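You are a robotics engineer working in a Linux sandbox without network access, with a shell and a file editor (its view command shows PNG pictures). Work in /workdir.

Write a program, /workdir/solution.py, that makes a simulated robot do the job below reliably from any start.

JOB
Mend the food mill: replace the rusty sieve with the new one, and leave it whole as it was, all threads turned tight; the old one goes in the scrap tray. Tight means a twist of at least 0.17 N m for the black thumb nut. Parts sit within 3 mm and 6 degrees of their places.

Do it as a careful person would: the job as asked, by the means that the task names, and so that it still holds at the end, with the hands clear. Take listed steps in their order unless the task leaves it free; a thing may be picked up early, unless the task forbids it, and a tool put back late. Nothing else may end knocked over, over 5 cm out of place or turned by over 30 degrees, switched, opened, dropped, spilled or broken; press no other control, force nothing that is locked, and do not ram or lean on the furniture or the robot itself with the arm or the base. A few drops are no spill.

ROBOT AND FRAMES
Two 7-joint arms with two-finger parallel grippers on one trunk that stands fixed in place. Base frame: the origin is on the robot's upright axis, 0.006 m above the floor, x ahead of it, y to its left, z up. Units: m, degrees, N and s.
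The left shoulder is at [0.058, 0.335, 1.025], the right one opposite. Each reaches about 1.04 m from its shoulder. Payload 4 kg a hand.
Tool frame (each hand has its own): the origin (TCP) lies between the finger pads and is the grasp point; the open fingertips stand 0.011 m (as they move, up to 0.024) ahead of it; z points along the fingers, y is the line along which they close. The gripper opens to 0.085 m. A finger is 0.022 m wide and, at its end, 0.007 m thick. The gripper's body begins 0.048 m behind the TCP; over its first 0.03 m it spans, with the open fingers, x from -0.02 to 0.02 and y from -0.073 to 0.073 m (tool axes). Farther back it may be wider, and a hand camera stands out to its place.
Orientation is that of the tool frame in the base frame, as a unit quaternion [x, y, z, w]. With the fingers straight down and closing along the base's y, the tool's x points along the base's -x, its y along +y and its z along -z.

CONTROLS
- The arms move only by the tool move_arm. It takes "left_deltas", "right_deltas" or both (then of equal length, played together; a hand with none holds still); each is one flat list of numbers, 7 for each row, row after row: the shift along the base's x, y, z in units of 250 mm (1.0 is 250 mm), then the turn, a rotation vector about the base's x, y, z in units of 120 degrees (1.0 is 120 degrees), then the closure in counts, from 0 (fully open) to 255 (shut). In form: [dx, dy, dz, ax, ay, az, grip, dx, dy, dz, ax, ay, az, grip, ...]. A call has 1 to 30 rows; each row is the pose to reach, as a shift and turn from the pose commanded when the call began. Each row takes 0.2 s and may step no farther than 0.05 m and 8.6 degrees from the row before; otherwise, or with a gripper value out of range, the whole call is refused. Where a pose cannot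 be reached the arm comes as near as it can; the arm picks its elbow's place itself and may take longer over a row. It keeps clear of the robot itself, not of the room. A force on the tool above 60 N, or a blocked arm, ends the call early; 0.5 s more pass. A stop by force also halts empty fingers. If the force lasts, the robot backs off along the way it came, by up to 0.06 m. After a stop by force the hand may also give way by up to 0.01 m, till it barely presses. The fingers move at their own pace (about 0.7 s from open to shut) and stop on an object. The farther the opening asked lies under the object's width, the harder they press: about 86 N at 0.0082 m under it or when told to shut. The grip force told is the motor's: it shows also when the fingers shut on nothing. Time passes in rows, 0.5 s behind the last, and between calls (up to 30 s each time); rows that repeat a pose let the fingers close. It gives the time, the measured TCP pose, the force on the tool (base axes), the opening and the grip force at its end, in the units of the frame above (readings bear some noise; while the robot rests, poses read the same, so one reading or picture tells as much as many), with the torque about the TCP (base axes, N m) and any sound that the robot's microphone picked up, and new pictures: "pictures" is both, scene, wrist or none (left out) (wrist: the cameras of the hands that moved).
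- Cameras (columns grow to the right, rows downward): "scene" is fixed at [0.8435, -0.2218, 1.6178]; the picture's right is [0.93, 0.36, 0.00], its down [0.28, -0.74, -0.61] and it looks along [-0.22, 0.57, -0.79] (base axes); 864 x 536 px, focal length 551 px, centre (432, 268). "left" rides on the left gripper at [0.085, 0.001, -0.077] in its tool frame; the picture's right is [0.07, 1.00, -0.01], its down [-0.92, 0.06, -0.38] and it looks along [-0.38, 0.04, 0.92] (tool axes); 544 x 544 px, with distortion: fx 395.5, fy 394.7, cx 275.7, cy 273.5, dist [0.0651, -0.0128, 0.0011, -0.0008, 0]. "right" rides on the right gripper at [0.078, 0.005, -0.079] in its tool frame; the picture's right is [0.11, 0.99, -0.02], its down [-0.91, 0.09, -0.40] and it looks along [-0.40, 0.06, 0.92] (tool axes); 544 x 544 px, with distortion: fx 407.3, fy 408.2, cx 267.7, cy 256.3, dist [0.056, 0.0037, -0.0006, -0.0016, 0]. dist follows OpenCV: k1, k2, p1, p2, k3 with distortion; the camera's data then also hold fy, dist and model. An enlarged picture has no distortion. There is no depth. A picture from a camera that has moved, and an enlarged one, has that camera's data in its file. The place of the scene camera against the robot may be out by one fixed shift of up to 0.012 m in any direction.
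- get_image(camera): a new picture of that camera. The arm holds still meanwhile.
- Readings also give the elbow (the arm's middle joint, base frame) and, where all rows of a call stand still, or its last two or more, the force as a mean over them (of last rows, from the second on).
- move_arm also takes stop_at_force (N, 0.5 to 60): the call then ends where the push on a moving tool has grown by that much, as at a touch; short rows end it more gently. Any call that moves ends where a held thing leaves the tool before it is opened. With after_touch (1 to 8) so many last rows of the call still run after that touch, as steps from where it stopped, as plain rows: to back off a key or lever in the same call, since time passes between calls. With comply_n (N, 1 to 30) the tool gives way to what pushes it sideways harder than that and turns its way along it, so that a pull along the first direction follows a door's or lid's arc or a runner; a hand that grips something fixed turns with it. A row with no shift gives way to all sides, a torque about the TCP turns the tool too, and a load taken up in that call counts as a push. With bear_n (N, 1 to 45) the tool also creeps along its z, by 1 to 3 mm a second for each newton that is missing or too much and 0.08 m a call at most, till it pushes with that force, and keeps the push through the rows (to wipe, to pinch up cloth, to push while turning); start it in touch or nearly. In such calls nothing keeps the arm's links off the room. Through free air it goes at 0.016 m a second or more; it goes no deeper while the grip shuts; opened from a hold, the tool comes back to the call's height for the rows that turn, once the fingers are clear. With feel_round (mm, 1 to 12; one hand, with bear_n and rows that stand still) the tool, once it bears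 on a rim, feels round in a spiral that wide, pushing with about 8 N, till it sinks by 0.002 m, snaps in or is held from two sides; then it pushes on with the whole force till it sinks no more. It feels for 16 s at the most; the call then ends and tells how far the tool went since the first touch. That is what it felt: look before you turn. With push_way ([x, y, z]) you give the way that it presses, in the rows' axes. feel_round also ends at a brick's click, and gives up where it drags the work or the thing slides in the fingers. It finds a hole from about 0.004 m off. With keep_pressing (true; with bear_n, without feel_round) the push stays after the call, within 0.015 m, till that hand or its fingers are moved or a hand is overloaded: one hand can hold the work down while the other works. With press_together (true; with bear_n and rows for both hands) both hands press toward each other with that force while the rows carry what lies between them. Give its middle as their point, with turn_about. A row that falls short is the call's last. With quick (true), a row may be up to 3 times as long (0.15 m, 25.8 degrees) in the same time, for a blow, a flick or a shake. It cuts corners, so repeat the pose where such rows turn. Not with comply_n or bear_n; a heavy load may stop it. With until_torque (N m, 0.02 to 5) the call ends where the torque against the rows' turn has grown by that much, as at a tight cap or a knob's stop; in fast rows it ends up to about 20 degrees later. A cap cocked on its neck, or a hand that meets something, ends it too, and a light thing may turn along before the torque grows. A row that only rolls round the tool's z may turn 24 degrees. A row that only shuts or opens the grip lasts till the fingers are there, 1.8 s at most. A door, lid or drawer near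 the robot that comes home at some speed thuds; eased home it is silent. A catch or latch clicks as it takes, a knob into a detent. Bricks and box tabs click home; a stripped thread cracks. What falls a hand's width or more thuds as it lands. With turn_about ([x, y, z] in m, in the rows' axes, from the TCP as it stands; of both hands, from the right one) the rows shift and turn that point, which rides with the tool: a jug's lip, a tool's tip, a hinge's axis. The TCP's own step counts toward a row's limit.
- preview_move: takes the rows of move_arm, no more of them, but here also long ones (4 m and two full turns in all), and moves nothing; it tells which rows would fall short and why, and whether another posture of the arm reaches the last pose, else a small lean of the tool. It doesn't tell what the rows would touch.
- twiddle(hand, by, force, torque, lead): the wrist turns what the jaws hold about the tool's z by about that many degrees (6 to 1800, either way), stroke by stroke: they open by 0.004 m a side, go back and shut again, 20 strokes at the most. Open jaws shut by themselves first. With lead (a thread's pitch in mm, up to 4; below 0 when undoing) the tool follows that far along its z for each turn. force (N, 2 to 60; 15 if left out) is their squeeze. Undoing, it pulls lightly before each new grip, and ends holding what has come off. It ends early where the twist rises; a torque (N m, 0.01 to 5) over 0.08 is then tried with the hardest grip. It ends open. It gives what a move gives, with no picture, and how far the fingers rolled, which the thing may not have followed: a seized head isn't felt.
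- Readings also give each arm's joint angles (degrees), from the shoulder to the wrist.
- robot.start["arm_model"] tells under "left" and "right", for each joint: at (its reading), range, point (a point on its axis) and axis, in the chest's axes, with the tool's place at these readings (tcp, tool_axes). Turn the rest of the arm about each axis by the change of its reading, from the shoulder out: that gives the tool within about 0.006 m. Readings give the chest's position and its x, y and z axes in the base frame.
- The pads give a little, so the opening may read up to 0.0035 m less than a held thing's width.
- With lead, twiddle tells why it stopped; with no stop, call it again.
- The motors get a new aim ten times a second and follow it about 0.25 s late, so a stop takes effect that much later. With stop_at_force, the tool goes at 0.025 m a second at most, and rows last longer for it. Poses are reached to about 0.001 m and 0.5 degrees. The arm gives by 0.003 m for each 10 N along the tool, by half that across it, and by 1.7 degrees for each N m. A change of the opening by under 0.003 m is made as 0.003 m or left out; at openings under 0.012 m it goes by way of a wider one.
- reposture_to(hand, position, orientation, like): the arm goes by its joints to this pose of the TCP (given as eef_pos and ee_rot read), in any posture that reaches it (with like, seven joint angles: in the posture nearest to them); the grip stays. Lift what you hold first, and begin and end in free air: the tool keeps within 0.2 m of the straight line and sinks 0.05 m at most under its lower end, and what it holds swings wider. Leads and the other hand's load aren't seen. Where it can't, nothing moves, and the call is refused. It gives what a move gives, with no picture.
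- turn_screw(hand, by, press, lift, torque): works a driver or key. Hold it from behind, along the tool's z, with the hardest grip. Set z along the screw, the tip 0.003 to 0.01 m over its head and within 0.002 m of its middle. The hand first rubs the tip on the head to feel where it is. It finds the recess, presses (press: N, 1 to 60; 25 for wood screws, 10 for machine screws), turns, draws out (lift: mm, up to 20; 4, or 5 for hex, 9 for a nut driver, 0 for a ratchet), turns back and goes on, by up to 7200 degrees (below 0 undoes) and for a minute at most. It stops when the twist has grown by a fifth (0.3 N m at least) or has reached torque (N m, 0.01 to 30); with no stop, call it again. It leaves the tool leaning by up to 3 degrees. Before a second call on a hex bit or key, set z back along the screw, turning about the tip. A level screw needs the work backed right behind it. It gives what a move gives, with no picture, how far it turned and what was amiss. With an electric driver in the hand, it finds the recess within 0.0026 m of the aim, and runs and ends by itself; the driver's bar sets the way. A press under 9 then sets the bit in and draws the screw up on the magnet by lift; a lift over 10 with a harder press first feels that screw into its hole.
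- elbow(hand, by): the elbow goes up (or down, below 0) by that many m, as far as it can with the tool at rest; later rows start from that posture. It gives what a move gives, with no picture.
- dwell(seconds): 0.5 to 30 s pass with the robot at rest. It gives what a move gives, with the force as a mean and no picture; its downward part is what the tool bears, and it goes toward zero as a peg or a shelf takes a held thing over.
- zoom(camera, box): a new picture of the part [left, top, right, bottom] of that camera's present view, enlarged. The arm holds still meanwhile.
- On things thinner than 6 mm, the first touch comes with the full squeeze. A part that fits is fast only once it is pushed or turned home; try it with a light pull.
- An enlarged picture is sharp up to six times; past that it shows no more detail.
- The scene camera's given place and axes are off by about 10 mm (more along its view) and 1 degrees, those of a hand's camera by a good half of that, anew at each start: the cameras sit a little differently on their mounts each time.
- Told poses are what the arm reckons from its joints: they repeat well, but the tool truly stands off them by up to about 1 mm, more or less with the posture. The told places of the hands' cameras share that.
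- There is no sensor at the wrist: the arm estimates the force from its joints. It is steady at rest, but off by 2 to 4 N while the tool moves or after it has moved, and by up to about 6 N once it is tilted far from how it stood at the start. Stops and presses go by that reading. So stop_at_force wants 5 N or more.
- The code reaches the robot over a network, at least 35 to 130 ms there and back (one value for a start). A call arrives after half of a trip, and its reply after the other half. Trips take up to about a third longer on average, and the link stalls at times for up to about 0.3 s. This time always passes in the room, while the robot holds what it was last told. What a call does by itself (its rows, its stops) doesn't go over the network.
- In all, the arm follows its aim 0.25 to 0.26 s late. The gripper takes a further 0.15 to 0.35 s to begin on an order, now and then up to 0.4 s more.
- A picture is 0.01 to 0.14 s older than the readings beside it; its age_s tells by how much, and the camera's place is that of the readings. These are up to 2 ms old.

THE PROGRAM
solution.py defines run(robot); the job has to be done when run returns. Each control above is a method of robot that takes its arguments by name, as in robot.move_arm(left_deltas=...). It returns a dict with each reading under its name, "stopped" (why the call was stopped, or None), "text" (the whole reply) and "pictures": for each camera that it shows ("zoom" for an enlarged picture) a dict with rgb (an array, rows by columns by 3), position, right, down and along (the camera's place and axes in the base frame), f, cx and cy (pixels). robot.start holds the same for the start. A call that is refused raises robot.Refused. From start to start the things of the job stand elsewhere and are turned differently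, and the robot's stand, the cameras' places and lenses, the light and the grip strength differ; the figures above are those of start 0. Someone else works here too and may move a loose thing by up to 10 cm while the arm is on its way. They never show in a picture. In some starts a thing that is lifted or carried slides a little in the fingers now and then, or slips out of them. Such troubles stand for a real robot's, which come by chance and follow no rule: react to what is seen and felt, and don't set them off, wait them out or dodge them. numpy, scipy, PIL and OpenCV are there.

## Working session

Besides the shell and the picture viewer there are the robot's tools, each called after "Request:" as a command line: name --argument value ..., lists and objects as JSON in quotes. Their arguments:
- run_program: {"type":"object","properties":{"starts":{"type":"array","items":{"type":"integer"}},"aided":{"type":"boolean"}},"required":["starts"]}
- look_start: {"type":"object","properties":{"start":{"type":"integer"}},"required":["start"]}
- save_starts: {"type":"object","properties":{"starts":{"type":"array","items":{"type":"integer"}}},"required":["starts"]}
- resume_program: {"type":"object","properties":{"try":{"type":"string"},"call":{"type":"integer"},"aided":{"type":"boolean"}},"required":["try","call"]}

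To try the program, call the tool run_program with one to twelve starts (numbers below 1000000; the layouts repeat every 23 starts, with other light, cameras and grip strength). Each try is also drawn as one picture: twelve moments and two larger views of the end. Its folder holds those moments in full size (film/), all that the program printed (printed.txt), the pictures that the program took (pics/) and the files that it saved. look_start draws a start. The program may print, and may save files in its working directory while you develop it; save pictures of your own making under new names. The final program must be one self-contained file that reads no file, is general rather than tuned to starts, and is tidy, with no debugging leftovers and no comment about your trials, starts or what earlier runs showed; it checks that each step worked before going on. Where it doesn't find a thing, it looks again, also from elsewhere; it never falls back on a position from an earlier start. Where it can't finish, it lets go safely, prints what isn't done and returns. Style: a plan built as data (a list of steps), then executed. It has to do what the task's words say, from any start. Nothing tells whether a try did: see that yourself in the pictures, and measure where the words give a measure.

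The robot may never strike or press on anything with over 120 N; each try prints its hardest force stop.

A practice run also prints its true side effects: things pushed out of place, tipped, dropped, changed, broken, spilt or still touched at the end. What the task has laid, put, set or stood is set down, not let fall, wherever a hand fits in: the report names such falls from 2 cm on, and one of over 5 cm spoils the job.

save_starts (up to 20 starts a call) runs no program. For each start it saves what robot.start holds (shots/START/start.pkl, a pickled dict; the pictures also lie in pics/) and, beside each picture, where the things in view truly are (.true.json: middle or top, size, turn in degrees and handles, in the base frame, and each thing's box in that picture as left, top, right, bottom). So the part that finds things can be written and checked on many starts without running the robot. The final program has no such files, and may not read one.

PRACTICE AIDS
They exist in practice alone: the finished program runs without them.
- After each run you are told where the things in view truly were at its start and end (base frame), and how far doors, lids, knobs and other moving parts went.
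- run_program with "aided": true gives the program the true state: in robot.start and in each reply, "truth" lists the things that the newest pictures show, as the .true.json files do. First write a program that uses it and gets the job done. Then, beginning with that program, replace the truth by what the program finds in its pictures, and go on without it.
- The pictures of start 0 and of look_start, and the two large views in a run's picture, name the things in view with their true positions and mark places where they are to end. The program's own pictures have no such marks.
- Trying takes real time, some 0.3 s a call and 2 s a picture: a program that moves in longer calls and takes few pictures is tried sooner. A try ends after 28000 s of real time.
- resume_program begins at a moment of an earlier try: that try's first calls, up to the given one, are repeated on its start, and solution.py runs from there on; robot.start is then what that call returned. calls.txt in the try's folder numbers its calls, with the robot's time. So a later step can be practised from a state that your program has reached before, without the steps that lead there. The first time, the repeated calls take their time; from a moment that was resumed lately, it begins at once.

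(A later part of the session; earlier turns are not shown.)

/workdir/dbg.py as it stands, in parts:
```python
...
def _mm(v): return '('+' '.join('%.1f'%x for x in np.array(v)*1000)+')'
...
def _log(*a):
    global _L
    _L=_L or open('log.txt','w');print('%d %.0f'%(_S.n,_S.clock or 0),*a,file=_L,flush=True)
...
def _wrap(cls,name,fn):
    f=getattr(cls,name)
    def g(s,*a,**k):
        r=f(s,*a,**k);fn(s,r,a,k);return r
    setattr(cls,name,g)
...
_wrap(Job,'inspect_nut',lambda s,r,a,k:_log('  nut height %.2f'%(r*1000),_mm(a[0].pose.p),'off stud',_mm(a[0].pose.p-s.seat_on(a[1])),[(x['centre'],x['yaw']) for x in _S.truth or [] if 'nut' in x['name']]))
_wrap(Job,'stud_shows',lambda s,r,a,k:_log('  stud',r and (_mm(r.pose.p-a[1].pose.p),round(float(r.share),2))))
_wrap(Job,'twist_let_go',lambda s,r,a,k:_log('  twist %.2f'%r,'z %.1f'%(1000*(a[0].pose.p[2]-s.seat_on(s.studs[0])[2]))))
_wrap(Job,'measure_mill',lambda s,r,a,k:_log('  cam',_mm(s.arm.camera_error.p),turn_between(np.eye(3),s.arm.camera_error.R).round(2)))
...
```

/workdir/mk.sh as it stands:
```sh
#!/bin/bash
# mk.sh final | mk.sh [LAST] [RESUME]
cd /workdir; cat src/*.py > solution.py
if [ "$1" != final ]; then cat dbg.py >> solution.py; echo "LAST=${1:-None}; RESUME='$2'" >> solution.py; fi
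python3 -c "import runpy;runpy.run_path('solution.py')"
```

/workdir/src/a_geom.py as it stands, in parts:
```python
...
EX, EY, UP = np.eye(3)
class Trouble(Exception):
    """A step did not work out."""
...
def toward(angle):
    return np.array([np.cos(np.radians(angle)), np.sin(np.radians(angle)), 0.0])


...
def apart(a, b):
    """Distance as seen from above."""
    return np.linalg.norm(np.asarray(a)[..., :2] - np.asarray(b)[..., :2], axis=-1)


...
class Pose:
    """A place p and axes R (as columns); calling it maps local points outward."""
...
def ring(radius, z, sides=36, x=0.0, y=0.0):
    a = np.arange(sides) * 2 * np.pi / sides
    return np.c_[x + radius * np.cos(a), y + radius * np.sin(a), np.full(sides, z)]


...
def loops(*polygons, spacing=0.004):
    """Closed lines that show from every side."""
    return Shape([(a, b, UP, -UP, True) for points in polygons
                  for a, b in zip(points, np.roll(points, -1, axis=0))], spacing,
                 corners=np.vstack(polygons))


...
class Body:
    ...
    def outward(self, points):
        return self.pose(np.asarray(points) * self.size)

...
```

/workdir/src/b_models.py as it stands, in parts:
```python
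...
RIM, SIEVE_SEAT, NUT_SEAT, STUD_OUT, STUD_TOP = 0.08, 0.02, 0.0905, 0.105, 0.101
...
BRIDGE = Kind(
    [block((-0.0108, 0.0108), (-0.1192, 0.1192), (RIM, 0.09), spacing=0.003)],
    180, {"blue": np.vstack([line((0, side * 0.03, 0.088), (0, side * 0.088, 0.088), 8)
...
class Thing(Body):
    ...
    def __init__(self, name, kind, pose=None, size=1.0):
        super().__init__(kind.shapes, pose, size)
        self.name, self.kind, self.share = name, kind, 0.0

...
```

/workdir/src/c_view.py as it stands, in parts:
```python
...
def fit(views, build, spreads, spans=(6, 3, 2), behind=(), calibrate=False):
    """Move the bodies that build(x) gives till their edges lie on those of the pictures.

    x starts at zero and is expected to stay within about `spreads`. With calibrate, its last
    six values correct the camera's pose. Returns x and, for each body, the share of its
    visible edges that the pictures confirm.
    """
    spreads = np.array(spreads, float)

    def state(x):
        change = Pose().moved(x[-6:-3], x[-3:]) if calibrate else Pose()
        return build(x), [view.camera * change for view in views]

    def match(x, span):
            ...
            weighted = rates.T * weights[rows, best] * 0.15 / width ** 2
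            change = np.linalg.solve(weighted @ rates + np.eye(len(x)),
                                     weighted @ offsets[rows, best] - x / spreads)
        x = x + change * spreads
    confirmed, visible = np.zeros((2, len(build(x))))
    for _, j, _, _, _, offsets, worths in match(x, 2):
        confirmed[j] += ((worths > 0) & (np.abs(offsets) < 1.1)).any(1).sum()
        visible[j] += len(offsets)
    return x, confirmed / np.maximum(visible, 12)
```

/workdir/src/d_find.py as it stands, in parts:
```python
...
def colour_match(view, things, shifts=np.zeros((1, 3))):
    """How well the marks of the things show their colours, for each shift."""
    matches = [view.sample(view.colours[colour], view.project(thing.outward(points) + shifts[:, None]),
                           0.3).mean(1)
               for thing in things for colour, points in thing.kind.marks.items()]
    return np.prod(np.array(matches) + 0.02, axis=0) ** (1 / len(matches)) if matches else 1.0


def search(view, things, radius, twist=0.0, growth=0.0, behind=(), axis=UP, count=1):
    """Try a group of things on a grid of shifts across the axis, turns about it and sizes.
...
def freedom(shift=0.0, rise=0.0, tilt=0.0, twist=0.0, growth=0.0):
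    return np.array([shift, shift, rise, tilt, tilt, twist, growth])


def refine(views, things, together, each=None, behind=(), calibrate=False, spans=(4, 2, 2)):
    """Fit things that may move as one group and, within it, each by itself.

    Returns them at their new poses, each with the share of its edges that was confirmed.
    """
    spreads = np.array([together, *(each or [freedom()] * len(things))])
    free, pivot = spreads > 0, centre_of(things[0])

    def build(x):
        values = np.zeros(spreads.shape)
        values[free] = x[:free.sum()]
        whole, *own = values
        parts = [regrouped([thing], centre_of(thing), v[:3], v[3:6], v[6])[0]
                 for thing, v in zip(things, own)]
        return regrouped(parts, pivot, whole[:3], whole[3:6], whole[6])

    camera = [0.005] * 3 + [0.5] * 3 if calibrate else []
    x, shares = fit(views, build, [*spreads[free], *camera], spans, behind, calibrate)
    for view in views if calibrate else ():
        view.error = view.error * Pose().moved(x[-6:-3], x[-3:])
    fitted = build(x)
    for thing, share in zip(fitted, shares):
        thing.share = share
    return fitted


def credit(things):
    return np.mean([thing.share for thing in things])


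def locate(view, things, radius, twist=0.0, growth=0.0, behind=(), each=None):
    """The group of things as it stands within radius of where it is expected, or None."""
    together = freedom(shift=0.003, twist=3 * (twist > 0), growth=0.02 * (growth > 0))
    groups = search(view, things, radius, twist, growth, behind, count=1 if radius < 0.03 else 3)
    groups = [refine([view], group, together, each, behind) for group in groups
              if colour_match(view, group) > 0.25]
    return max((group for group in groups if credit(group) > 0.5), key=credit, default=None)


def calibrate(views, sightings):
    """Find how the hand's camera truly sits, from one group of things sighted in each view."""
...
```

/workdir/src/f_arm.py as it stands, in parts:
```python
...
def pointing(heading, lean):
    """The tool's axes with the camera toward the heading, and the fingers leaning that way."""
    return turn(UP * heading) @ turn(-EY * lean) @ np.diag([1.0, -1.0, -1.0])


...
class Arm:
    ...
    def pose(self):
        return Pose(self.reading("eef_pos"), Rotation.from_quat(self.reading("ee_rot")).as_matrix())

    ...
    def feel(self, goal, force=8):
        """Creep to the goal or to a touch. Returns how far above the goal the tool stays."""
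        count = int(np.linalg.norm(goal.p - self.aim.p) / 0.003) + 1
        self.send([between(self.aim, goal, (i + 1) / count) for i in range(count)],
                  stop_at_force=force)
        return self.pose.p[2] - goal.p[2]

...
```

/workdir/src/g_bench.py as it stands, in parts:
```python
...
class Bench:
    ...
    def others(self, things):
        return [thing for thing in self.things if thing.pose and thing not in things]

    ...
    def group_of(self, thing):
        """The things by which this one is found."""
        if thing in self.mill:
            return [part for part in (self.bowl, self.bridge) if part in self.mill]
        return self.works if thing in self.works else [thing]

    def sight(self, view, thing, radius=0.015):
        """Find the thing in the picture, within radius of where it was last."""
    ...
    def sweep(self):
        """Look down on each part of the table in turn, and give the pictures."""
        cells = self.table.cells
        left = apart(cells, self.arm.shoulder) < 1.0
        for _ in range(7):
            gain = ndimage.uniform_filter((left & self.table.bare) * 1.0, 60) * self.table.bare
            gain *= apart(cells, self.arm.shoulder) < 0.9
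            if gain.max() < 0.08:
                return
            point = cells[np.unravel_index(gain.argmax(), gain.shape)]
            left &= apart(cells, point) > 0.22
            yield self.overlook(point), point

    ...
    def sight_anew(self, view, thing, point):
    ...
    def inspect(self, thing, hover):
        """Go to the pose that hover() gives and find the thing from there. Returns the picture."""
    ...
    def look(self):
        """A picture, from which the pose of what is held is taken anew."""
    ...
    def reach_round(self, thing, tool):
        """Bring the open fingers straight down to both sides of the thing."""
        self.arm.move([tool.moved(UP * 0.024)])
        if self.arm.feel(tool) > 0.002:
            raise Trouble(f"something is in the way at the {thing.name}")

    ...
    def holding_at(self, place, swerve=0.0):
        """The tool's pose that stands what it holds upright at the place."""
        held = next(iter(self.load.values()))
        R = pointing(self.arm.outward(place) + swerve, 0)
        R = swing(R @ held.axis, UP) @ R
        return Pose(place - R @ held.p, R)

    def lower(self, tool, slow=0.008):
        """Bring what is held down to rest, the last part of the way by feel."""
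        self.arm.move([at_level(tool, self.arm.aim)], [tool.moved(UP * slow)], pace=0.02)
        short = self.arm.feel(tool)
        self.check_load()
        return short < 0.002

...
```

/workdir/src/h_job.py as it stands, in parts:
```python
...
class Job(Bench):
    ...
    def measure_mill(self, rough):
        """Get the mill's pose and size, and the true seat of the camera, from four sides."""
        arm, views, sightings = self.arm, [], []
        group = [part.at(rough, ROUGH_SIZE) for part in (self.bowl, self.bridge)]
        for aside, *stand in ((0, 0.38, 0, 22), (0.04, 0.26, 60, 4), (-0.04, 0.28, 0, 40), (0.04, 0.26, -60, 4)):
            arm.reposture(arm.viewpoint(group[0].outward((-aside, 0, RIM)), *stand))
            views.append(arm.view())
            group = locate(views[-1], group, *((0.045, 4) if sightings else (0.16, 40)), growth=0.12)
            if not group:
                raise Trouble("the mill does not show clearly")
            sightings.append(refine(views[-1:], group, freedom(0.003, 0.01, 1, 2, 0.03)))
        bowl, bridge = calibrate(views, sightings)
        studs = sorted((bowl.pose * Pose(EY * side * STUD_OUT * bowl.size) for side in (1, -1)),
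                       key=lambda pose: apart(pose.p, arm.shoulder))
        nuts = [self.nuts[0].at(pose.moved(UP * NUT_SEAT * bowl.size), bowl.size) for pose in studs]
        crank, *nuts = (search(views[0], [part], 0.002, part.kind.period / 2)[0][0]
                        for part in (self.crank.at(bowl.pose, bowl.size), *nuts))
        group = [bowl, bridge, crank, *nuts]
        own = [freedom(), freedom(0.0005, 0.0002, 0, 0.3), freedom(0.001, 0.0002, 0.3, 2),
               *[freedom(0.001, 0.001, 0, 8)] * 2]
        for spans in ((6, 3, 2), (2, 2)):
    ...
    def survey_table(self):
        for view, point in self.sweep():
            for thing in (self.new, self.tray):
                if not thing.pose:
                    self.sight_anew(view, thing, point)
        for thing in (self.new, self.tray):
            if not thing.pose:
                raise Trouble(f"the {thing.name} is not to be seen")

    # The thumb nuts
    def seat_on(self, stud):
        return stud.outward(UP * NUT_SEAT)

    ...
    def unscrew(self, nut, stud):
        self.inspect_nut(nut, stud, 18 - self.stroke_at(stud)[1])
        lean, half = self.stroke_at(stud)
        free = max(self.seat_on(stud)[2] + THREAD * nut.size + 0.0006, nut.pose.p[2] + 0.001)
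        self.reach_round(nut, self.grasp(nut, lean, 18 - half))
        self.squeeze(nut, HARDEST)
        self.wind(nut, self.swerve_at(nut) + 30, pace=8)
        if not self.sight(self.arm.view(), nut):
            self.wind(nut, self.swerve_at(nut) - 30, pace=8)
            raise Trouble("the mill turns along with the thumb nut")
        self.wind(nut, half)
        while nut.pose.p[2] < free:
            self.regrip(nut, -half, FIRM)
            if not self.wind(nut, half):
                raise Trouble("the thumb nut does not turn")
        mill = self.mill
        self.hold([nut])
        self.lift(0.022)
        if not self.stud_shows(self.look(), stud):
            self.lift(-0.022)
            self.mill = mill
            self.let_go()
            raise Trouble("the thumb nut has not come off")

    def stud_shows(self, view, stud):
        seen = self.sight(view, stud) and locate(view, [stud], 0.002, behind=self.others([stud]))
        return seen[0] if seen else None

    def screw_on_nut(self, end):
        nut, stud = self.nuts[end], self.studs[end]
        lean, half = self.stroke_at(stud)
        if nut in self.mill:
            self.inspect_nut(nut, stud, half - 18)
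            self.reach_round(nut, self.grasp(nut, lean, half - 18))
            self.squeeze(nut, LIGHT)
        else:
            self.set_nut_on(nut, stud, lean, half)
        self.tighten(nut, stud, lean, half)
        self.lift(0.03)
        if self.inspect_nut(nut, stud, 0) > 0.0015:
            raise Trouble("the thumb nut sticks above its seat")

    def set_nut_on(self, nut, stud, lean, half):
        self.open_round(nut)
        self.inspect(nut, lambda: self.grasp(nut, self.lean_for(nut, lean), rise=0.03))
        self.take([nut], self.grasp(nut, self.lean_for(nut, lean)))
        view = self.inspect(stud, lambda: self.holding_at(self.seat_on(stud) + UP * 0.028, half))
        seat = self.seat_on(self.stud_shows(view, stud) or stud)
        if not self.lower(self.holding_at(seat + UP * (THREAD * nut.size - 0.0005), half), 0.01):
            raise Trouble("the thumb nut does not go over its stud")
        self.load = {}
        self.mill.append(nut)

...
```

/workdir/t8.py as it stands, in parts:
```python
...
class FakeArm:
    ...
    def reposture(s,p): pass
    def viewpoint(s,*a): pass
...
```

```bash
cd /workdir && cat > ed.py <<'E'
import glob
def ed(name,*pairs):
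    f=glob.glob(f'/workdir/src/{name}*.py')[0] if not name.endswith('.py') else name;s=open(f).read()
    for a,b in zip(pairs[::2],pairs[1::2]):
        if isinstance(a,tuple):
            i=s.index(a[0]);j=s.index(a[1],i+1) if a[1] else len(s);s=s[:i]+b+s[j:]
        else:
            assert s.count(a)==1,(s.count(a),a);s=s.replace(a,b)
    open(f,'w').write(s)
E
python3 - <<'E'
from ed import ed
ed('c_','''    six values correct the camera's pose. Returns x and, for each body, the share of its
    visible edges that the pictures confirm.''','''    six values correct the camera's pose. Returns x and, for each body, how many of its edge
    points should show and the share of them that the pictures confirm.''',
'return x, confirmed / np.maximum(visible, 12)','return x, visible, confirmed / np.maximum(visible, 12)')
ed('b_','self.name, self.kind, self.share = name, kind, 0.0','self.name, self.kind = name, kind\n        self.visible = self.share = 0.0',
'''(RIM, 0.09), spacing=0.003)],''','''(RIM, 0.09), spacing=0.003),
     loops(*(ring(0.0045, 0.09, 24, y=side * STUD_OUT) for side in (1, -1)))],''')
ed('d_','x, shares = fit(','x, counts, shares = fit(','''    for thing, share in zip(fitted, shares):
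        thing.share = share''','''    for thing, count, share in zip(fitted, counts, shares):
        thing.visible, thing.share = count, share''',
'''    return np.mean([thing.share for thing in things])''','''    return np.average([thing.share for thing in things],
                      weights=[thing.visible + 1e-6 for thing in things])''',
'''    groups = search(view, things, radius, twist, growth, behind, count=1 if radius < 0.03 else 3)
''','''    count, least_colour = (1, 0.2) if radius < 0.05 else (3, 0.5)
    groups = search(view, things, radius, twist, growth, behind, count=count)
''','if colour_match(view, group) > 0.25]','if colour_match(view, group) > least_colour]')
ed('g_','for part in (self.bowl, self.bridge) if part in self.mill]','for part in (self.bowl, self.bridge, *self.studs) if part in self.mill]',
'''            gain *= apart(cells, self.arm.shoulder) < 0.9
            if gain.max() < 0.08:''','''            gain *= (apart(cells, self.arm.shoulder) < 0.9) * (0.6 - apart(cells, self.bowl.pose.p))
            if gain.max() < 0.015:''',
'if self.arm.feel(tool) > 0.002:','if self.arm.feel(tool) > 0.003:','return short < 0.002','return short < 0.003')
ed('h_',('        for aside, *stand in','        studs = sorted('),'''        stands = [lambda mill: arm.viewpoint(mill(UP * RIM), 0.38),
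                  lambda mill: arm.viewpoint(mill((0.04, 0, RIM)), 0.28, lean=40),
                  lambda mill: Pose(mill(UP * 0.19), pointing(arm.outward(mill.p) + 80, 0)),
                  lambda mill: Pose(mill(UP * 0.17), pointing(arm.outward(mill.p) - 80, 0))]
        for stand in stands:
            arm.reposture(stand(group[0].pose))
            views.append(arm.view())
            views[-1].error = views[0].error
            seen = locate(views[-1], group, *((0.03, 3, 0.1) if sightings else (0.16, 40, 0.12)))
            if not seen:
                raise Trouble("the mill does not show clearly")
            sightings.append(refine(views[-1:], seen, freedom(0.003, 0.01, 1, 2, 0.03)))
            group = bowl, bridge = calibrate(views, sightings)
''','''                    self.sight_anew(view, thing, point)
        for thing in (self.new, self.tray):
            if not thing.pose:
                raise Trouble(f"the {thing.name} is not to be seen")
''','''                    self.sight_anew(view, thing, point)
            if self.new.pose and self.tray.pose:
                return
        raise Trouble(f"the {(self.tray if self.new.pose else self.new).name} is not to be seen")
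''','if not self.stud_shows(self.look(), stud):','if not self.sight(self.look(), stud):',
('    def stud_shows','    def screw_on_nut'),'',
('        view = self.inspect(stud, lambda','        if not self.lower(self.holding_at(seat'),'''        aside = -0.012 * toward(self.arm.outward(stud.pose.p) + half)
        view = self.inspect(stud, lambda: self.holding_at(self.seat_on(stud) + aside + UP * 0.028, half))
        seen = locate(view, [stud], 0.001, behind=self.others([stud]))
        seat = self.seat_on(seen[0] if seen else stud)
''')
ed('dbg.py',("_wrap(Job,'stud_shows'","_wrap(Job,'twist"),'''_loc=locate
def locate(v,th,*a,**k):
    r=_loc(v,th,*a,**k)
    if th[0].name=='stud': _log('  stud',r and (_mm(r[0].pose.p-th[0].pose.p),round(float(r[0].share),2)))
    return r
''')
E
./mk.sh; sed -n '/STEP 3/,$p' runs/016_start16/log.txt | cut -c1-150 | head -32; sed -n '/STEP 3/,$p' runs/016_start0/log.txt | cut -c1-150 | head -26
```

```text
74 182 STEP 3 take off the far thumb nut real 287
75 186     move 14 p(750.1 588.2 878.2) e(0.2 -0.2 0.0) r0.4 F[1, -1, 0] Tz0.07 w36.0 g0 j[-18, 63, 26, 36, -34, 76, 56]
76 186   view
76 186   seen bowl (658.3 549.0 729.7) yaw -67.8 tilt 0.5 size 0.976 share 0.94
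76 186   seen bridge (658.1 548.7 729.5) yaw -67.8 tilt 0.5 size 0.976 share 0.72 err(-0.9 -0.6 0.4) true yaw -68.0 tilt 0
76 186   nut height 0.21 (753.0 587.9 817.8) off stud (-0.2 -0.6 0.2) [([0.427, 0.7, 0.739], 171.0), ([0.754, 0.588, 0.829], -75.0)]
77 188     move 2 p(750.1 588.3 871.7) e(0.6 -0.9 0.9) r0.3 F[0, -1, 0] Tz0.06 w36.0 g0 j[-18, 63, 25, 37, -34, 75, 56]
78 190     feel 9 p(749.8 588.4 847.8) e(0.3 -0.8 1.0) r0.3 F[1, 1, 0] Tz-0.03 w36.0 g0 j[-18, 64, 25, 40, -34, 72, 57]
79 192     grip 1 p(749.9 588.6 847.7) e(0.4 -0.6 0.9) r0.3 F[0, 1, 0] Tz-0.09 w24.8 g54 j[-18, 64, 25, 40, -34, 72, 57]
80 193     screw 4 p(750.0 587.1 848.0) e(0.7 -0.2 1.1) r0.2 F[0, 1, 0] Tz-0.03 w24.8 g54 j[-10, 62, 34, 48, -37, 65, 28]
81 193   view
81 193   seen bowl (658.4 548.0 729.7) yaw -67.0 tilt 0.5 size 0.976 share 1.00
81 193   seen bridge (658.1 547.7 729.5) yaw -67.0 tilt 0.5 size 0.976 share 0.70 err(-0.9 -1.6 0.4) true yaw -68.0 tilt 0
82 196     screw 8 p(752.7 583.6 847.7) e(0.7 -1.1 0.6) r0.2 F[1, 0, 0] Tz0.04 w24.8 g54 j[-4, 70, 52, 33, -38, 79, -46]
83 198     grip 1 p(752.4 584.7 847.7) e(0.4 0.0 0.6) r0.2 F[0, 0, -1] Tz0.00 w36.0 g0 j[-4, 70, 52, 33, -38, 79, -46]
84 201     screw 13 p(749.7 589.3 848.0) e(0.1 -0.5 0.9) r0.2 F[0, 0, 0] Tz0.00 w36.0 g0 j[-20, 66, 22, 33, -33, 77, 68]
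85 202     grip 1 p(749.6 589.0 847.6) e(0.0 -0.8 0.5) r0.2 F[0, 1, 0] Tz0.02 w25.1 g32 j[-20, 66, 22, 34, -33, 77, 68]
86 206     screw 13 p(751.9 583.7 848.0) e(-0.1 -1.0 0.5) r0.3 F[2, 0, 0] Tz-0.08 w25.1 g32 j[-4, 70, 52, 33, -38, 79, -47]
87 207     grip 1 p(751.7 583.7 848.0) e(-0.3 -1.0 0.5) r0.3 F[1, -2, 0] Tz-0.02 w36.0 g0 j[-4, 70, 52, 33, -38, 79, -47]
88 210     screw 13 p(749.8 590.4 848.0) e(0.2 0.6 0.5) r0.2 F[1, 0, 0] Tz-0.04 w36.0 g0 j[-21, 67, 22, 33, -34, 77, 68]
89 212     grip 1 p(750.0 589.7 848.9) e(0.4 -0.1 1.4) r0.2 F[0, 0, 2] Tz-0.07 w25.1 g32 j[-20, 66, 22, 33, -34, 77, 68]
90 215     screw 13 p(751.8 584.2 849.3) e(-0.2 -0.5 1.4) r0.1 F[-1, 0, 0] Tz-0.03 w25.1 g33 j[-4, 70, 52, 34, -38, 78, -46]
91 216     grip 1 p(751.4 584.1 848.0) e(-0.6 -0.6 0.1) r0.1 F[0, 0, -1] Tz0.00 w36.3 g0 j[-3, 70, 52, 34, -38, 78, -46]
92 220     screw 13 p(749.6 589.1 848.4) e(0.0 -0.7 0.5) r0.4 F[1, -1, 0] Tz-0.03 w36.3 g0 j[-20, 67, 23, 32, -35, 78, 68]
93 221     grip 1 p(749.8 589.1 848.9) e(0.2 -0.7 1.0) r0.2 F[0, -1, 0] Tz-0.02 w25.1 g32 j[-20, 67, 23, 32, -35, 78, 68]
94 224     screw 13 p(751.8 584.1 849.3) e(-0.2 -0.6 1.1) r0.3 F[1, -1, 0] Tz0.03 w25.1 g32 j[-4, 70, 51, 33, -37, 78, -46]
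95 225     grip 1 p(751.8 584.1 849.4) e(-0.2 -0.6 1.2) r0.3 F[1, 0, 0] Tz0.01 w36.0 g0 j[-4, 70, 51, 33, -37, 78, -46]
96 228     screw 13 p(750.2 589.0 849.8) e(0.6 -0.8 1.6) r0.3 F[0, 0, 0] Tz-0.03 w36.0 g0 j[-20, 66, 23, 33, -34, 77, 68]
97 230     grip 1 p(749.9 589.3 849.3) e(0.3 -0.5 1.1) r0.2 F[0, 0, 0] Tz0.00 w25.1 g33 j[-20, 66, 23, 33, -34, 77, 68]
98 233     screw 13 p(752.1 583.8 849.4) e(0.1 -0.9 0.8) r0.1 F[0, 0, -2] Tz-0.11 w25.1 g32 j[-4, 70, 51, 33, -37, 78, -47]
99 234     grip 1 p(752.1 583.8 849.4) e(0.1 -0.9 0.8) r0.1 F[-1, 0, -2] Tz-0.12 w36.3 g0 j[-4, 70, 51, 33, -37, 78, -47]
100 237     screw 13 p(749.1 589.8 849.0) e(-0.5 0.0 0.4) r0.4 F[0, 0, -2] Tz-0.06 w36.3 g0 j[-20, 67, 23, 32, -34, 78, 68]
75 186 STEP 3 take off the far thumb nut real 280
76 191     move 19 p(696.7 608.5 854.8) e(-0.7 0.1 0.1) r0.1 F[-1, 1, 1] Tz0.05 w34.9 g0 j[-20, 66, 14, 31, -13, 84, 101]
77 191   view
77 191   seen bowl (615.7 554.7 714.0) yaw -57.0 tilt 0.4 size 0.926 share 0.73
77 191   seen bridge (615.4 554.6 713.9) yaw -56.9 tilt 0.4 size 0.926 share 0.82 err(-0.7 0.1 -0.3) true yaw -57.0 tilt 0
77 191   nut height -0.07 (697.2 608.3 797.6) off stud (-0.1 -0.0 -0.1) [([0.355, 0.687, 0.723], 174.0), ([0.698, 0.608, 0.808], 161.0)]
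78 193     move 2 p(696.7 608.5 848.7) e(-0.5 0.2 0.2) r0.3 F[-1, 2, 2] Tz0.13 w34.9 g0 j[-20, 66, 14, 32, -13, 83, 101]
79 195     feel 9 p(696.8 607.8 824.4) e(-0.4 -0.5 -0.1) r0.3 F[0, 1, 1] Tz0.22 w34.9 g0 j[-20, 67, 14, 34, -13, 80, 101]
80 197     grip 1 p(697.3 608.2 824.9) e(0.1 -0.1 0.4) r0.2 F[2, 1, 1] Tz0.19 w23.7 g84 j[-20, 66, 14, 35, -13, 80, 101]
81 199     screw 4 p(697.4 608.3 825.0) e(0.2 0.0 0.4) r0.1 F[-1, 2, -1] Tz0.16 w23.7 g84 j[-18, 67, 20, 35, -19, 80, 73]
82 199   view
82 199   seen bowl (616.0 554.3 714.0) yaw -56.7 tilt 0.4 size 0.926 share 0.96
82 199   seen bridge (615.7 554.3 713.9) yaw -56.6 tilt 0.4 size 0.926 share 0.67 err(-0.5 -0.1 -0.3) true yaw -57.0 tilt 0
83 204     screw 9 p(697.7 608.1 825.7) e(0.5 -0.3 0.5) r0.1 F[1, 2, -1] Tz0.18 w23.7 g84 j[-13, 70, 46, 35, -43, 85, -112]
84 205     grip 1 p(697.6 608.1 825.8) e(0.4 -0.3 0.6) r0.1 F[0, 1, -1] Tz0.16 w34.6 g0 j[-13, 70, 46, 35, -43, 85, -112]
85 210     screw 11 p(696.9 608.6 825.1) e(-0.2 0.3 -0.1) r0.2 F[0, 0, 0] Tz0.16 w34.6 g0 j[-32, 70, -37, 33, 35, 83, 115]
86 211     grip 1 p(697.2 608.5 825.6) e(0.1 0.2 0.4) r0.3 F[2, 0, 0] Tz0.13 w23.7 g49 j[-32, 70, -37, 34, 35, 82, 115]
87 216     screw 11 p(697.1 608.4 826.1) e(-0.1 -0.0 0.1) r0.3 F[0, 2, 0] Tz0.04 w23.7 g49 j[-13, 70, 46, 35, -43, 85, -113]
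88 217     grip 1 p(697.0 608.4 826.2) e(-0.2 -0.0 0.2) r0.3 F[-1, 1, 1] Tz0.02 w34.9 g0 j[-13, 70, 46, 35, -43, 85, -113]
89 222     screw 11 p(696.3 608.2 826.9) e(-0.8 -0.1 0.9) r0.2 F[-2, 0, 0] Tz0.09 w34.9 g0 j[-34, 71, -45, 33, 42, 84, 113]
90 224     grip 1 p(697.1 607.9 825.6) e(-0.0 -0.4 -0.4) r0.2 F[-1, -1, -1] Tz0.09 w24.0 g45 j[-33, 72, -44, 32, 42, 85, 114]
91 228     screw 11 p(697.4 609.1 826.8) e(0.2 0.7 0.0) r0.3 F[1, 1, -3] Tz0.12 w24.0 g45 j[-13, 69, 45, 35, -42, 84, -113]
92 230     grip 1 p(696.5 608.8 826.1) e(-0.7 0.4 -0.7) r0.2 F[0, 1, 1] Tz0.01 w34.9 g0 j[-13, 69, 45, 35, -41, 85, -113]
93 235     screw 11 p(696.9 608.9 826.3) e(-0.2 0.6 -0.5) r0.2 F[1, -1, 1] Tz0.10 w34.9 g0 j[-32, 70, -39, 33, 37, 83, 115]
94 237     grip 1 p(697.5 609.4 826.6) e(0.4 1.1 -0.2) r0.3 F[2, 1, 1] Tz0.12 w24.0 g43 j[-32, 71, -39, 32, 36, 83, 115]
95 242     screw 11 p(697.4 609.0 827.6) e(0.2 0.6 -0.0) r0.6 F[0, 3, 0] Tz0.17 w24.0 g42 j[-14, 69, 39, 34, -36, 84, -115]
```

Request:
run_program --starts '[22,16,0,17]' --aided true

```text
start 22: the program ran to its end; ended at 143 s after 52 calls; force stops 0; side effects: the hand isn't clear of fm nut0; picture: runs/017_start22/film.png
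truly, at the start (base frame, m): food mill bowl middle [0.519, 0.638, 0.763], turned -56.0 degrees; new sieve middle [0.608, 0.393, 0.725], turned -70.0 degrees; mill paddle middle [0.551, 0.59, 0.777], turned -56.0 degrees; blue mill bridge middle [0.551, 0.591, 0.797], turned -56.0 degrees; black thumb nut middle [0.465, 0.532, 0.812], turned -56.0 degrees; black thumb nut middle [0.638, 0.649, 0.814], turned 46.0 degrees; mill crank middle [0.568, 0.566, 0.825], turned -56.0 degrees; rusty sieve middle [0.551, 0.591, 0.745], turned -56.0 degrees; scrap top [0.807, 0.363, 0.717], turned -29.0 degrees; tablecloth clip middle [0.645, -0.016, 0.735], turned 51.0 degrees
truly, at the end (base frame, m): food mill bowl middle [0.504, 0.63, 0.763], turned -55.0 degrees; new sieve middle [0.608, 0.393, 0.725], turned -70.0 degrees; mill paddle middle [0.539, 0.584, 0.777], turned -51.0 degrees; blue mill bridge middle [0.538, 0.583, 0.797], turned -55.0 degrees; black thumb nut middle [0.452, 0.523, 0.817], turned -106.0 degrees; black thumb nut middle [0.623, 0.644, 0.814], turned 47.0 degrees; mill crank middle [0.557, 0.561, 0.825], turned -51.0 degrees; rusty sieve middle [0.538, 0.584, 0.745], turned -55.0 degrees; scrap top [0.807, 0.363, 0.717], turned -29.0 degrees; scrap tray middle [0.807, 0.363, 0.724], turned -29.0 degrees; leaflet middle [0.896, 0.619, 0.836], turned -40.0 degrees
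.py", line 1343, in run
    step(job, *details)
    ~~~~^^^^^^^^^^^^^^^
  File "solution.py", line 1422, in g
    _log('STEP',i,title,'real %.0f'%(time.time()-t0));return f(j,*a)
                                                             ~^^^^^^
  File "solution.py", line 1178, in take_off_nut
    self.unscrew(nut, stud)
    ~~~~~~~~~~~~^^^^^^^^^^^
  File "solution.py", line 1204, in unscrew
    raise Trouble("the thumb nut has not come off")
<run_path>.Trouble: the thumb nut has not come off

start 16: the program ran to its end; ended at 31 s after 9 calls; force stops 0; side effects: none; picture: runs/017_start16/film.png
truly, at the start (base frame, m): food mill bowl middle [0.636, 0.603, 0.778], turned -67.0 degrees; new sieve middle [0.764, 0.371, 0.741], turned 19.0 degrees; mill paddle middle [0.658, 0.552, 0.792], turned -67.0 degrees; blue mill bridge middle [0.658, 0.552, 0.812], turned -67.0 degrees; black thumb nut middle [0.564, 0.511, 0.827], turned -67.0 degrees; black thumb nut middle [0.752, 0.592, 0.829], turned -74.0 degrees; mill crank middle [0.67, 0.525, 0.839], turned -67.0 degrees; rusty sieve middle [0.658, 0.552, 0.76], turned -67.0 degrees; scrap top [0.948, 0.149, 0.733], turned -41.0 degrees; tablecloth clip middle [0.71, -0.142, 0.751], turned 38.0 degrees
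truly, at the end (base frame, m): food mill bowl middle [0.636, 0.603, 0.778], turned -67.0 degrees; new sieve middle [0.764, 0.371, 0.741], turned 19.0 degrees; mill paddle middle [0.658, 0.552, 0.792], turned -67.0 degrees; blue mill bridge middle [0.658, 0.552, 0.812], turned -67.0 degrees; black thumb nut middle [0.564, 0.511, 0.827], turned -67.0 degrees; black thumb nut middle [0.752, 0.592, 0.829], turned -74.0 degrees; mill crank middle [0.67, 0.525, 0.839], turned -67.0 degrees; rusty sieve middle [0.658, 0.552, 0.76], turned -67.0 degrees; scrap top [0.948, 0.149, 0.733], turned -41.0 degrees; tablecloth clip middle [0.71, -0.142, 0.751], turned 38.0 degrees
ine 1422, in g
    _log('STEP',i,title,'real %.0f'%(time.time()-t0));return f(j,*a)
                                                             ~^^^^^^
  File "solution.py", line 1087, in find_mill
    self.measure_mill(rough)
    ~~~~~~~~~~~~~~~~~^^^^^^^
  File "solution.py", line 1369, in g
    r=f(s,*a,**k);fn(s,r,a,k);return r
  File "solution.py", line 1120, in measure_mill
    raise Trouble("the pictures of the mill do not agree")
<run_path>.Trouble: the pictures of the mill do not agree

start 0: the program ran to its end; ended at 128 s after 50 calls; force stops 0; side effects: fm nut0 was turned back after it was tightened; picture: runs/017_start0/film.png
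truly, at the start (base frame, m): food mill bowl middle [0.586, 0.601, 0.761], turned -56.0 degrees; new sieve middle [0.718, 0.376, 0.725], turned 21.0 degrees; mill paddle middle [0.616, 0.557, 0.774], turned -56.0 degrees; blue mill bridge middle [0.616, 0.557, 0.793], turned -56.0 degrees; black thumb nut middle [0.535, 0.502, 0.807], turned -56.0 degrees; black thumb nut middle [0.697, 0.612, 0.808], turned 162.0 degrees; mill crank middle [0.632, 0.534, 0.819], turned -56.0 degrees; rusty sieve middle [0.616, 0.557, 0.744], turned -56.0 degrees; scrap top [0.864, 0.178, 0.718], turned -36.0 degrees; tablecloth clip middle [0.636, -0.12, 0.736], turned 39.0 degrees
truly, at the end (base frame, m): food mill bowl middle [0.586, 0.6, 0.761], turned -57.0 degrees; new sieve middle [0.718, 0.376, 0.725], turned 21.0 degrees; mill paddle middle [0.616, 0.555, 0.774], turned -57.0 degrees; blue mill bridge middle [0.615, 0.555, 0.793], turned -57.0 degrees; black thumb nut middle [0.533, 0.502, 0.812], turned -125.0 degrees; black thumb nut middle [0.697, 0.608, 0.808], turned 161.0 degrees; mill crank middle [0.631, 0.532, 0.819], turned -57.0 degrees; rusty sieve middle [0.615, 0.555, 0.744], turned -57.0 degrees; scrap top [0.864, 0.178, 0.718], turned -36.0 degrees; tablecloth clip middle [0.636, -0.12, 0.736], turned 39.0 degrees
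.py", line 1343, in run
    step(job, *details)
    ~~~~^^^^^^^^^^^^^^^
  File "solution.py", line 1422, in g
    _log('STEP',i,title,'real %.0f'%(time.time()-t0));return f(j,*a)
                                                             ~^^^^^^
  File "solution.py", line 1178, in take_off_nut
    self.unscrew(nut, stud)
    ~~~~~~~~~~~~^^^^^^^^^^^
  File "solution.py", line 1204, in unscrew
    raise Trouble("the thumb nut has not come off")
<run_path>.Trouble: the thumb nut has not come off

start 17: the program ran to its end; ended at 34 s after 10 calls; force stops 0; side effects: none; picture: runs/017_start17/film.png
truly, at the start (base frame, m): food mill bowl middle [0.702, -0.395, 0.766], turned -126.0 degrees; new sieve middle [0.359, -0.778, 0.729], turned -70.0 degrees; mill paddle middle [0.669, -0.442, 0.781], turned -126.0 degrees; blue mill bridge middle [0.669, -0.442, 0.801], turned -126.0 degrees; black thumb nut middle [0.584, -0.38, 0.817], turned -126.0 degrees; black thumb nut middle [0.753, -0.503, 0.817], turned -31.0 degrees; mill crank middle [0.651, -0.466, 0.829], turned -126.0 degrees; rusty sieve middle [0.669, -0.442, 0.749], turned -126.0 degrees; scrap top [0.459, -0.569, 0.721], turned -125.0 degrees; scrap tray middle [0.459, -0.569, 0.728], turned -125.0 degrees
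truly, at the end (base frame, m): food mill bowl middle [0.702, -0.395, 0.766], turned -126.0 degrees; new sieve middle [0.359, -0.778, 0.729], turned -70.0 degrees; mill paddle middle [0.669, -0.442, 0.781], turned -126.0 degrees; blue mill bridge middle [0.669, -0.442, 0.801], turned -126.0 degrees; black thumb nut middle [0.584, -0.38, 0.817], turned -126.0 degrees; black thumb nut middle [0.753, -0.503, 0.817], turned -31.0 degrees; mill crank middle [0.651, -0.466, 0.829], turned -126.0 degrees; rusty sieve middle [0.669, -0.442, 0.749], turned -126.0 degrees; scrap top [0.459, -0.569, 0.721], turned -125.0 degrees; scrap tray middle [0.459, -0.569, 0.728], turned -125.0 degrees; leaflet middle [0.663, -0.866, 0.848], turned -128.0 degrees
ine 1422, in g
    _log('STEP',i,title,'real %.0f'%(time.time()-t0));return f(j,*a)
                                                             ~^^^^^^
  File "solution.py", line 1087, in find_mill
    self.measure_mill(rough)
    ~~~~~~~~~~~~~~~~~^^^^^^^
  File "solution.py", line 1369, in g
    r=f(s,*a,**k);fn(s,r,a,k);return r
  File "solution.py", line 1120, in measure_mill
    raise Trouble("the pictures of the mill do not agree")
<run_path>.Trouble: the pictures of the mill do not agree
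```

```bash
cd /workdir && ls && wc -l src/*.py && cat mk.sh && cat dbg.py && cat ed.py
```

```text
cal.pkl
dbg.py
dev.py
dims.py
ed.py
lay.py
lib0.py
mk.sh
pics
pk.py
runs
rv.py
sheet.py
shots
show.py
solution.py
src
start0
t1.py
t2.py
t3.py
t4.py
t5.py
t6.py
t7.py
t8.py
t9.py
v
  221 src/a_geom.py
   95 src/b_models.py
  172 src/c_view.py
  137 src/d_find.py
   36 src/e_table.py
  136 src/f_arm.py
  248 src/g_bench.py
  298 src/h_job.py
 1343 total
#!/bin/bash
# mk.sh final | mk.sh [LAST] [RESUME]
cd /workdir; cat src/*.py > solution.py
if [ "$1" != final ]; then cat dbg.py >> solution.py; echo "LAST=${1:-None}; RESUME='$2'" >> solution.py; fi
python3 -c "import runpy;runpy.run_path('solution.py')"


# ======== dev wrapper
import pickle,sys,os,glob,time,traceback
def _mm(v): return '('+' '.join('%.1f'%x for x in np.array(v)*1000)+')'
class _Spy:
    def __init__(s,r): s.r=r;s.n=0;s.start=r.start;s.Refused=r.Refused;s.clock=r.start.get('clock');s.job=None;s.truth=r.start.get('truth')
    def __getattr__(s,name):
        f=getattr(s.r,name)
        def g(**k):
            s.n+=1;r=f(**k);s.clock=r.get('clock',s.clock)
            if name in('zoom','get_image'): s.truth=r.get('truth')
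            extra=[l for l in r['text'].split('\n') if l and not l.startswith(('left','right','chest','clock','zoom','pictures','truth'))]
            if extra and name not in('zoom','get_image'): _log('    !!',name,' | '.join(extra)[:260])
            return r
        return g
_S=None;_L=None
def _log(*a):
    global _L
    _L=_L or open('log.txt','w');print('%d %.0f'%(_S.n,_S.clock or 0),*a,file=_L,flush=True)
def _state(a):
    return 'p%s e%s r%.1f F%s Tz%.2f w%.1f g%.0f j%s'%(_mm(a.pose.p),_mm(a.pose.p-a.aim.p),np.linalg.norm(turn_between(a.pose.R,a.aim.R)),a.reading('ft_force').round(0).astype(int).tolist(),a.reading('torque')[2],a.opening*1000,a.reading('grip_force'),a.reading('joint angles').round().astype(int).tolist())
def _wrap(cls,name,fn):
    f=getattr(cls,name)
    def g(s,*a,**k):
        r=f(s,*a,**k);fn(s,r,a,k);return r
    setattr(cls,name,g)
_wrap(Arm,'send',lambda s,r,a,k:a[0] and _log('   ',sys._getframe(2).f_code.co_name,len(a[0]),_state(s)))
_wrap(Arm,'reposture',lambda s,r,a,k:_log('    repo',_mm(s.pose.p-a[0].p),_state(s)))
def _things(j): return [(t.name,t.pose and (t.pose.p,t.pose.R),t.size,t in j.load,t in j.mill) for t in j.things]
def _save(s,v,a,k):
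    v.n=_S.n;_log('  view')
    pickle.dump(dict(png=cv2.imencode('.png',v.rgb)[1],f=v.f,centre=v.centre,told=(v.told.p,v.told.R),error=(v.error.p,v.error.R),tool=(s.pose.p,s.pose.R,s.opening),things=_things(_S.job),truth=_S.truth,bare=_S.job.table and np.packbits(_S.job.table.bare)),open('v%03d.pkl'%_S.n,'wb'))
_wrap(Arm,'view',_save)
_N={'bridge':('blue mill bridge',(0,0,0.085)),'thumb nut':('black thumb nut',(0,0,0.01)),'rusty sieve':('rusty sieve',(0,0,0.012)),'new sieve':('new sieve',(0,0,0.012)),'crank':('mill crank',(0.03,0,0.1128))}
def _note(s,r,a,k):
    for t in a[1]:
        if t.pose and t.share:
            e=''
            if _S.truth and t.name in _N:
                c=[(t.outward(_N[t.name][1])-x['centre'],x) for x in _S.truth if x['name']==_N[t.name][0]]
                if c: d,x=min(c,key=lambda c:np.linalg.norm(c[0]));e=' err%s true yaw %s tilt %s'%(_mm(d),x['yaw'],x.get('tilt'))
            _log('  seen',t.name,_mm(t.pose.p),'yaw %.1f tilt %.1f size %.3f share %.2f'%(t.pose.yaw,t.pose.tilt,t.size,t.share)+e)
_wrap(Bench,'note',_note)
_wrap(Bench,'sight',lambda s,r,a,k:r or _log('  NOT SIGHTED',a[1].name))
for _n in('look','hold'): _wrap(Bench,_n,lambda s,r,a,k:[_log('  held',t.name,_mm(p(UP*t.kind.grip*t.size)),p.axis.round(3)) for t,p in s.load.items()])
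_wrap(Job,'inspect_nut',lambda s,r,a,k:_log('  nut height %.2f'%(r*1000),_mm(a[0].pose.p),'off stud',_mm(a[0].pose.p-s.seat_on(a[1])),[(x['centre'],x['yaw']) for x in _S.truth or [] if 'nut' in x['name']]))
_loc=locate
def locate(v,th,*a,**k):
    r=_loc(v,th,*a,**k)
    if th[0].name=='stud': _log('  stud',r and (_mm(r[0].pose.p-th[0].pose.p),round(float(r[0].share),2)))
    return r
_wrap(Job,'twist_let_go',lambda s,r,a,k:_log('  twist %.2f'%r,'z %.1f'%(1000*(a[0].pose.p[2]-s.seat_on(s.studs[0])[2]))))
_wrap(Job,'measure_mill',lambda s,r,a,k:_log('  cam',_mm(s.arm.camera_error.p),turn_between(np.eye(3),s.arm.camera_error.R).round(2)))
_ti=Trouble.__init__
def _tinit(s,*a): _ti(s,*a);_log('TROUBLE',*a)
Trouble.__init__=_tinit
def _dump(j,i):
    def P(p): return p and (p.p,p.R)
    pickle.dump(dict(step=i,n=_S.n,start=_S.start,side=j.arm.side,aim=P(j.arm.aim),asked=j.arm.asked,err=P(j.arm.camera_error),reply=j.arm.reply,things=_things(j),
      load=[(j.things.index(t),P(p)) for t,p in j.load.items()],table=(j.table.cells,j.table.bare,j.table.height),rest={k:v for k,v in vars(j).items() if isinstance(v,(float,int,bool,np.ndarray))}),open('state%d.pkl'%i,'wb'))
def _restore(j,d):
    j.arm=a=[a for a in j.arms if a.side==d['side']][0];a.aim=Pose(*d['aim']);a.asked=d['asked'];a.camera_error=Pose(*d['err']);a.reply=d['reply']
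    for t,x in zip(j.things,d['things']): t.pose=x[1] and Pose(*x[1]);t.size=x[2]
    j.mill=[t for t,x in zip(j.things,d['things']) if x[4]];j.load={j.things[i]:Pose(*p) for i,p in d['load']}
    j.table=Table(np.zeros(3));j.table.cells,j.table.bare,j.table.height=d['table'];vars(j).update(d['rest']);_S.n=d['n']
_run=run
def run(robot):
    global _S
    _S=_Spy(robot);d=None
    if RESUME: d=pickle.load(open('/workdir/runs/'+RESUME,'rb'));_S.start=d['start']
    def init(s,r,a,k):
        _S.job=s
        if d:_restore(s,d)
    _wrap(Job,'__init__',init)
    def mk(i,title,f):
        def g(j,*a):
            if j.table and not os.path.exists('state%d.pkl'%i): _dump(j,i)
            _log('STEP',i,title,'real %.0f'%(time.time()-t0));return f(j,*a)
        return g
    t0=time.time()
    PLAN[:]=[(t,mk(i,t,f),*a) for i,(t,f,*a) in enumerate(PLAN)][d['step'] if d else 0:LAST]
    try: _run(_S)
    except Exception: _log(traceback.format_exc());print(traceback.format_exc()[-500:])
    _log('END real %.0f'%(time.time()-t0))
import glob
def ed(name,*pairs):
    f=glob.glob(f'/workdir/src/{name}*.py')[0] if not name.endswith('.py') else name;s=open(f).read()
    for a,b in zip(pairs[::2],pairs[1::2]):
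        if isinstance(a,tuple):
            i=s.index(a[0]);j=s.index(a[1],i+1) if a[1] else len(s);s=s[:i]+b+s[j:]
        else:
            assert s.count(a)==1,(s.count(a),a);s=s.replace(a,b)
    open(f,'w').write(s)
```

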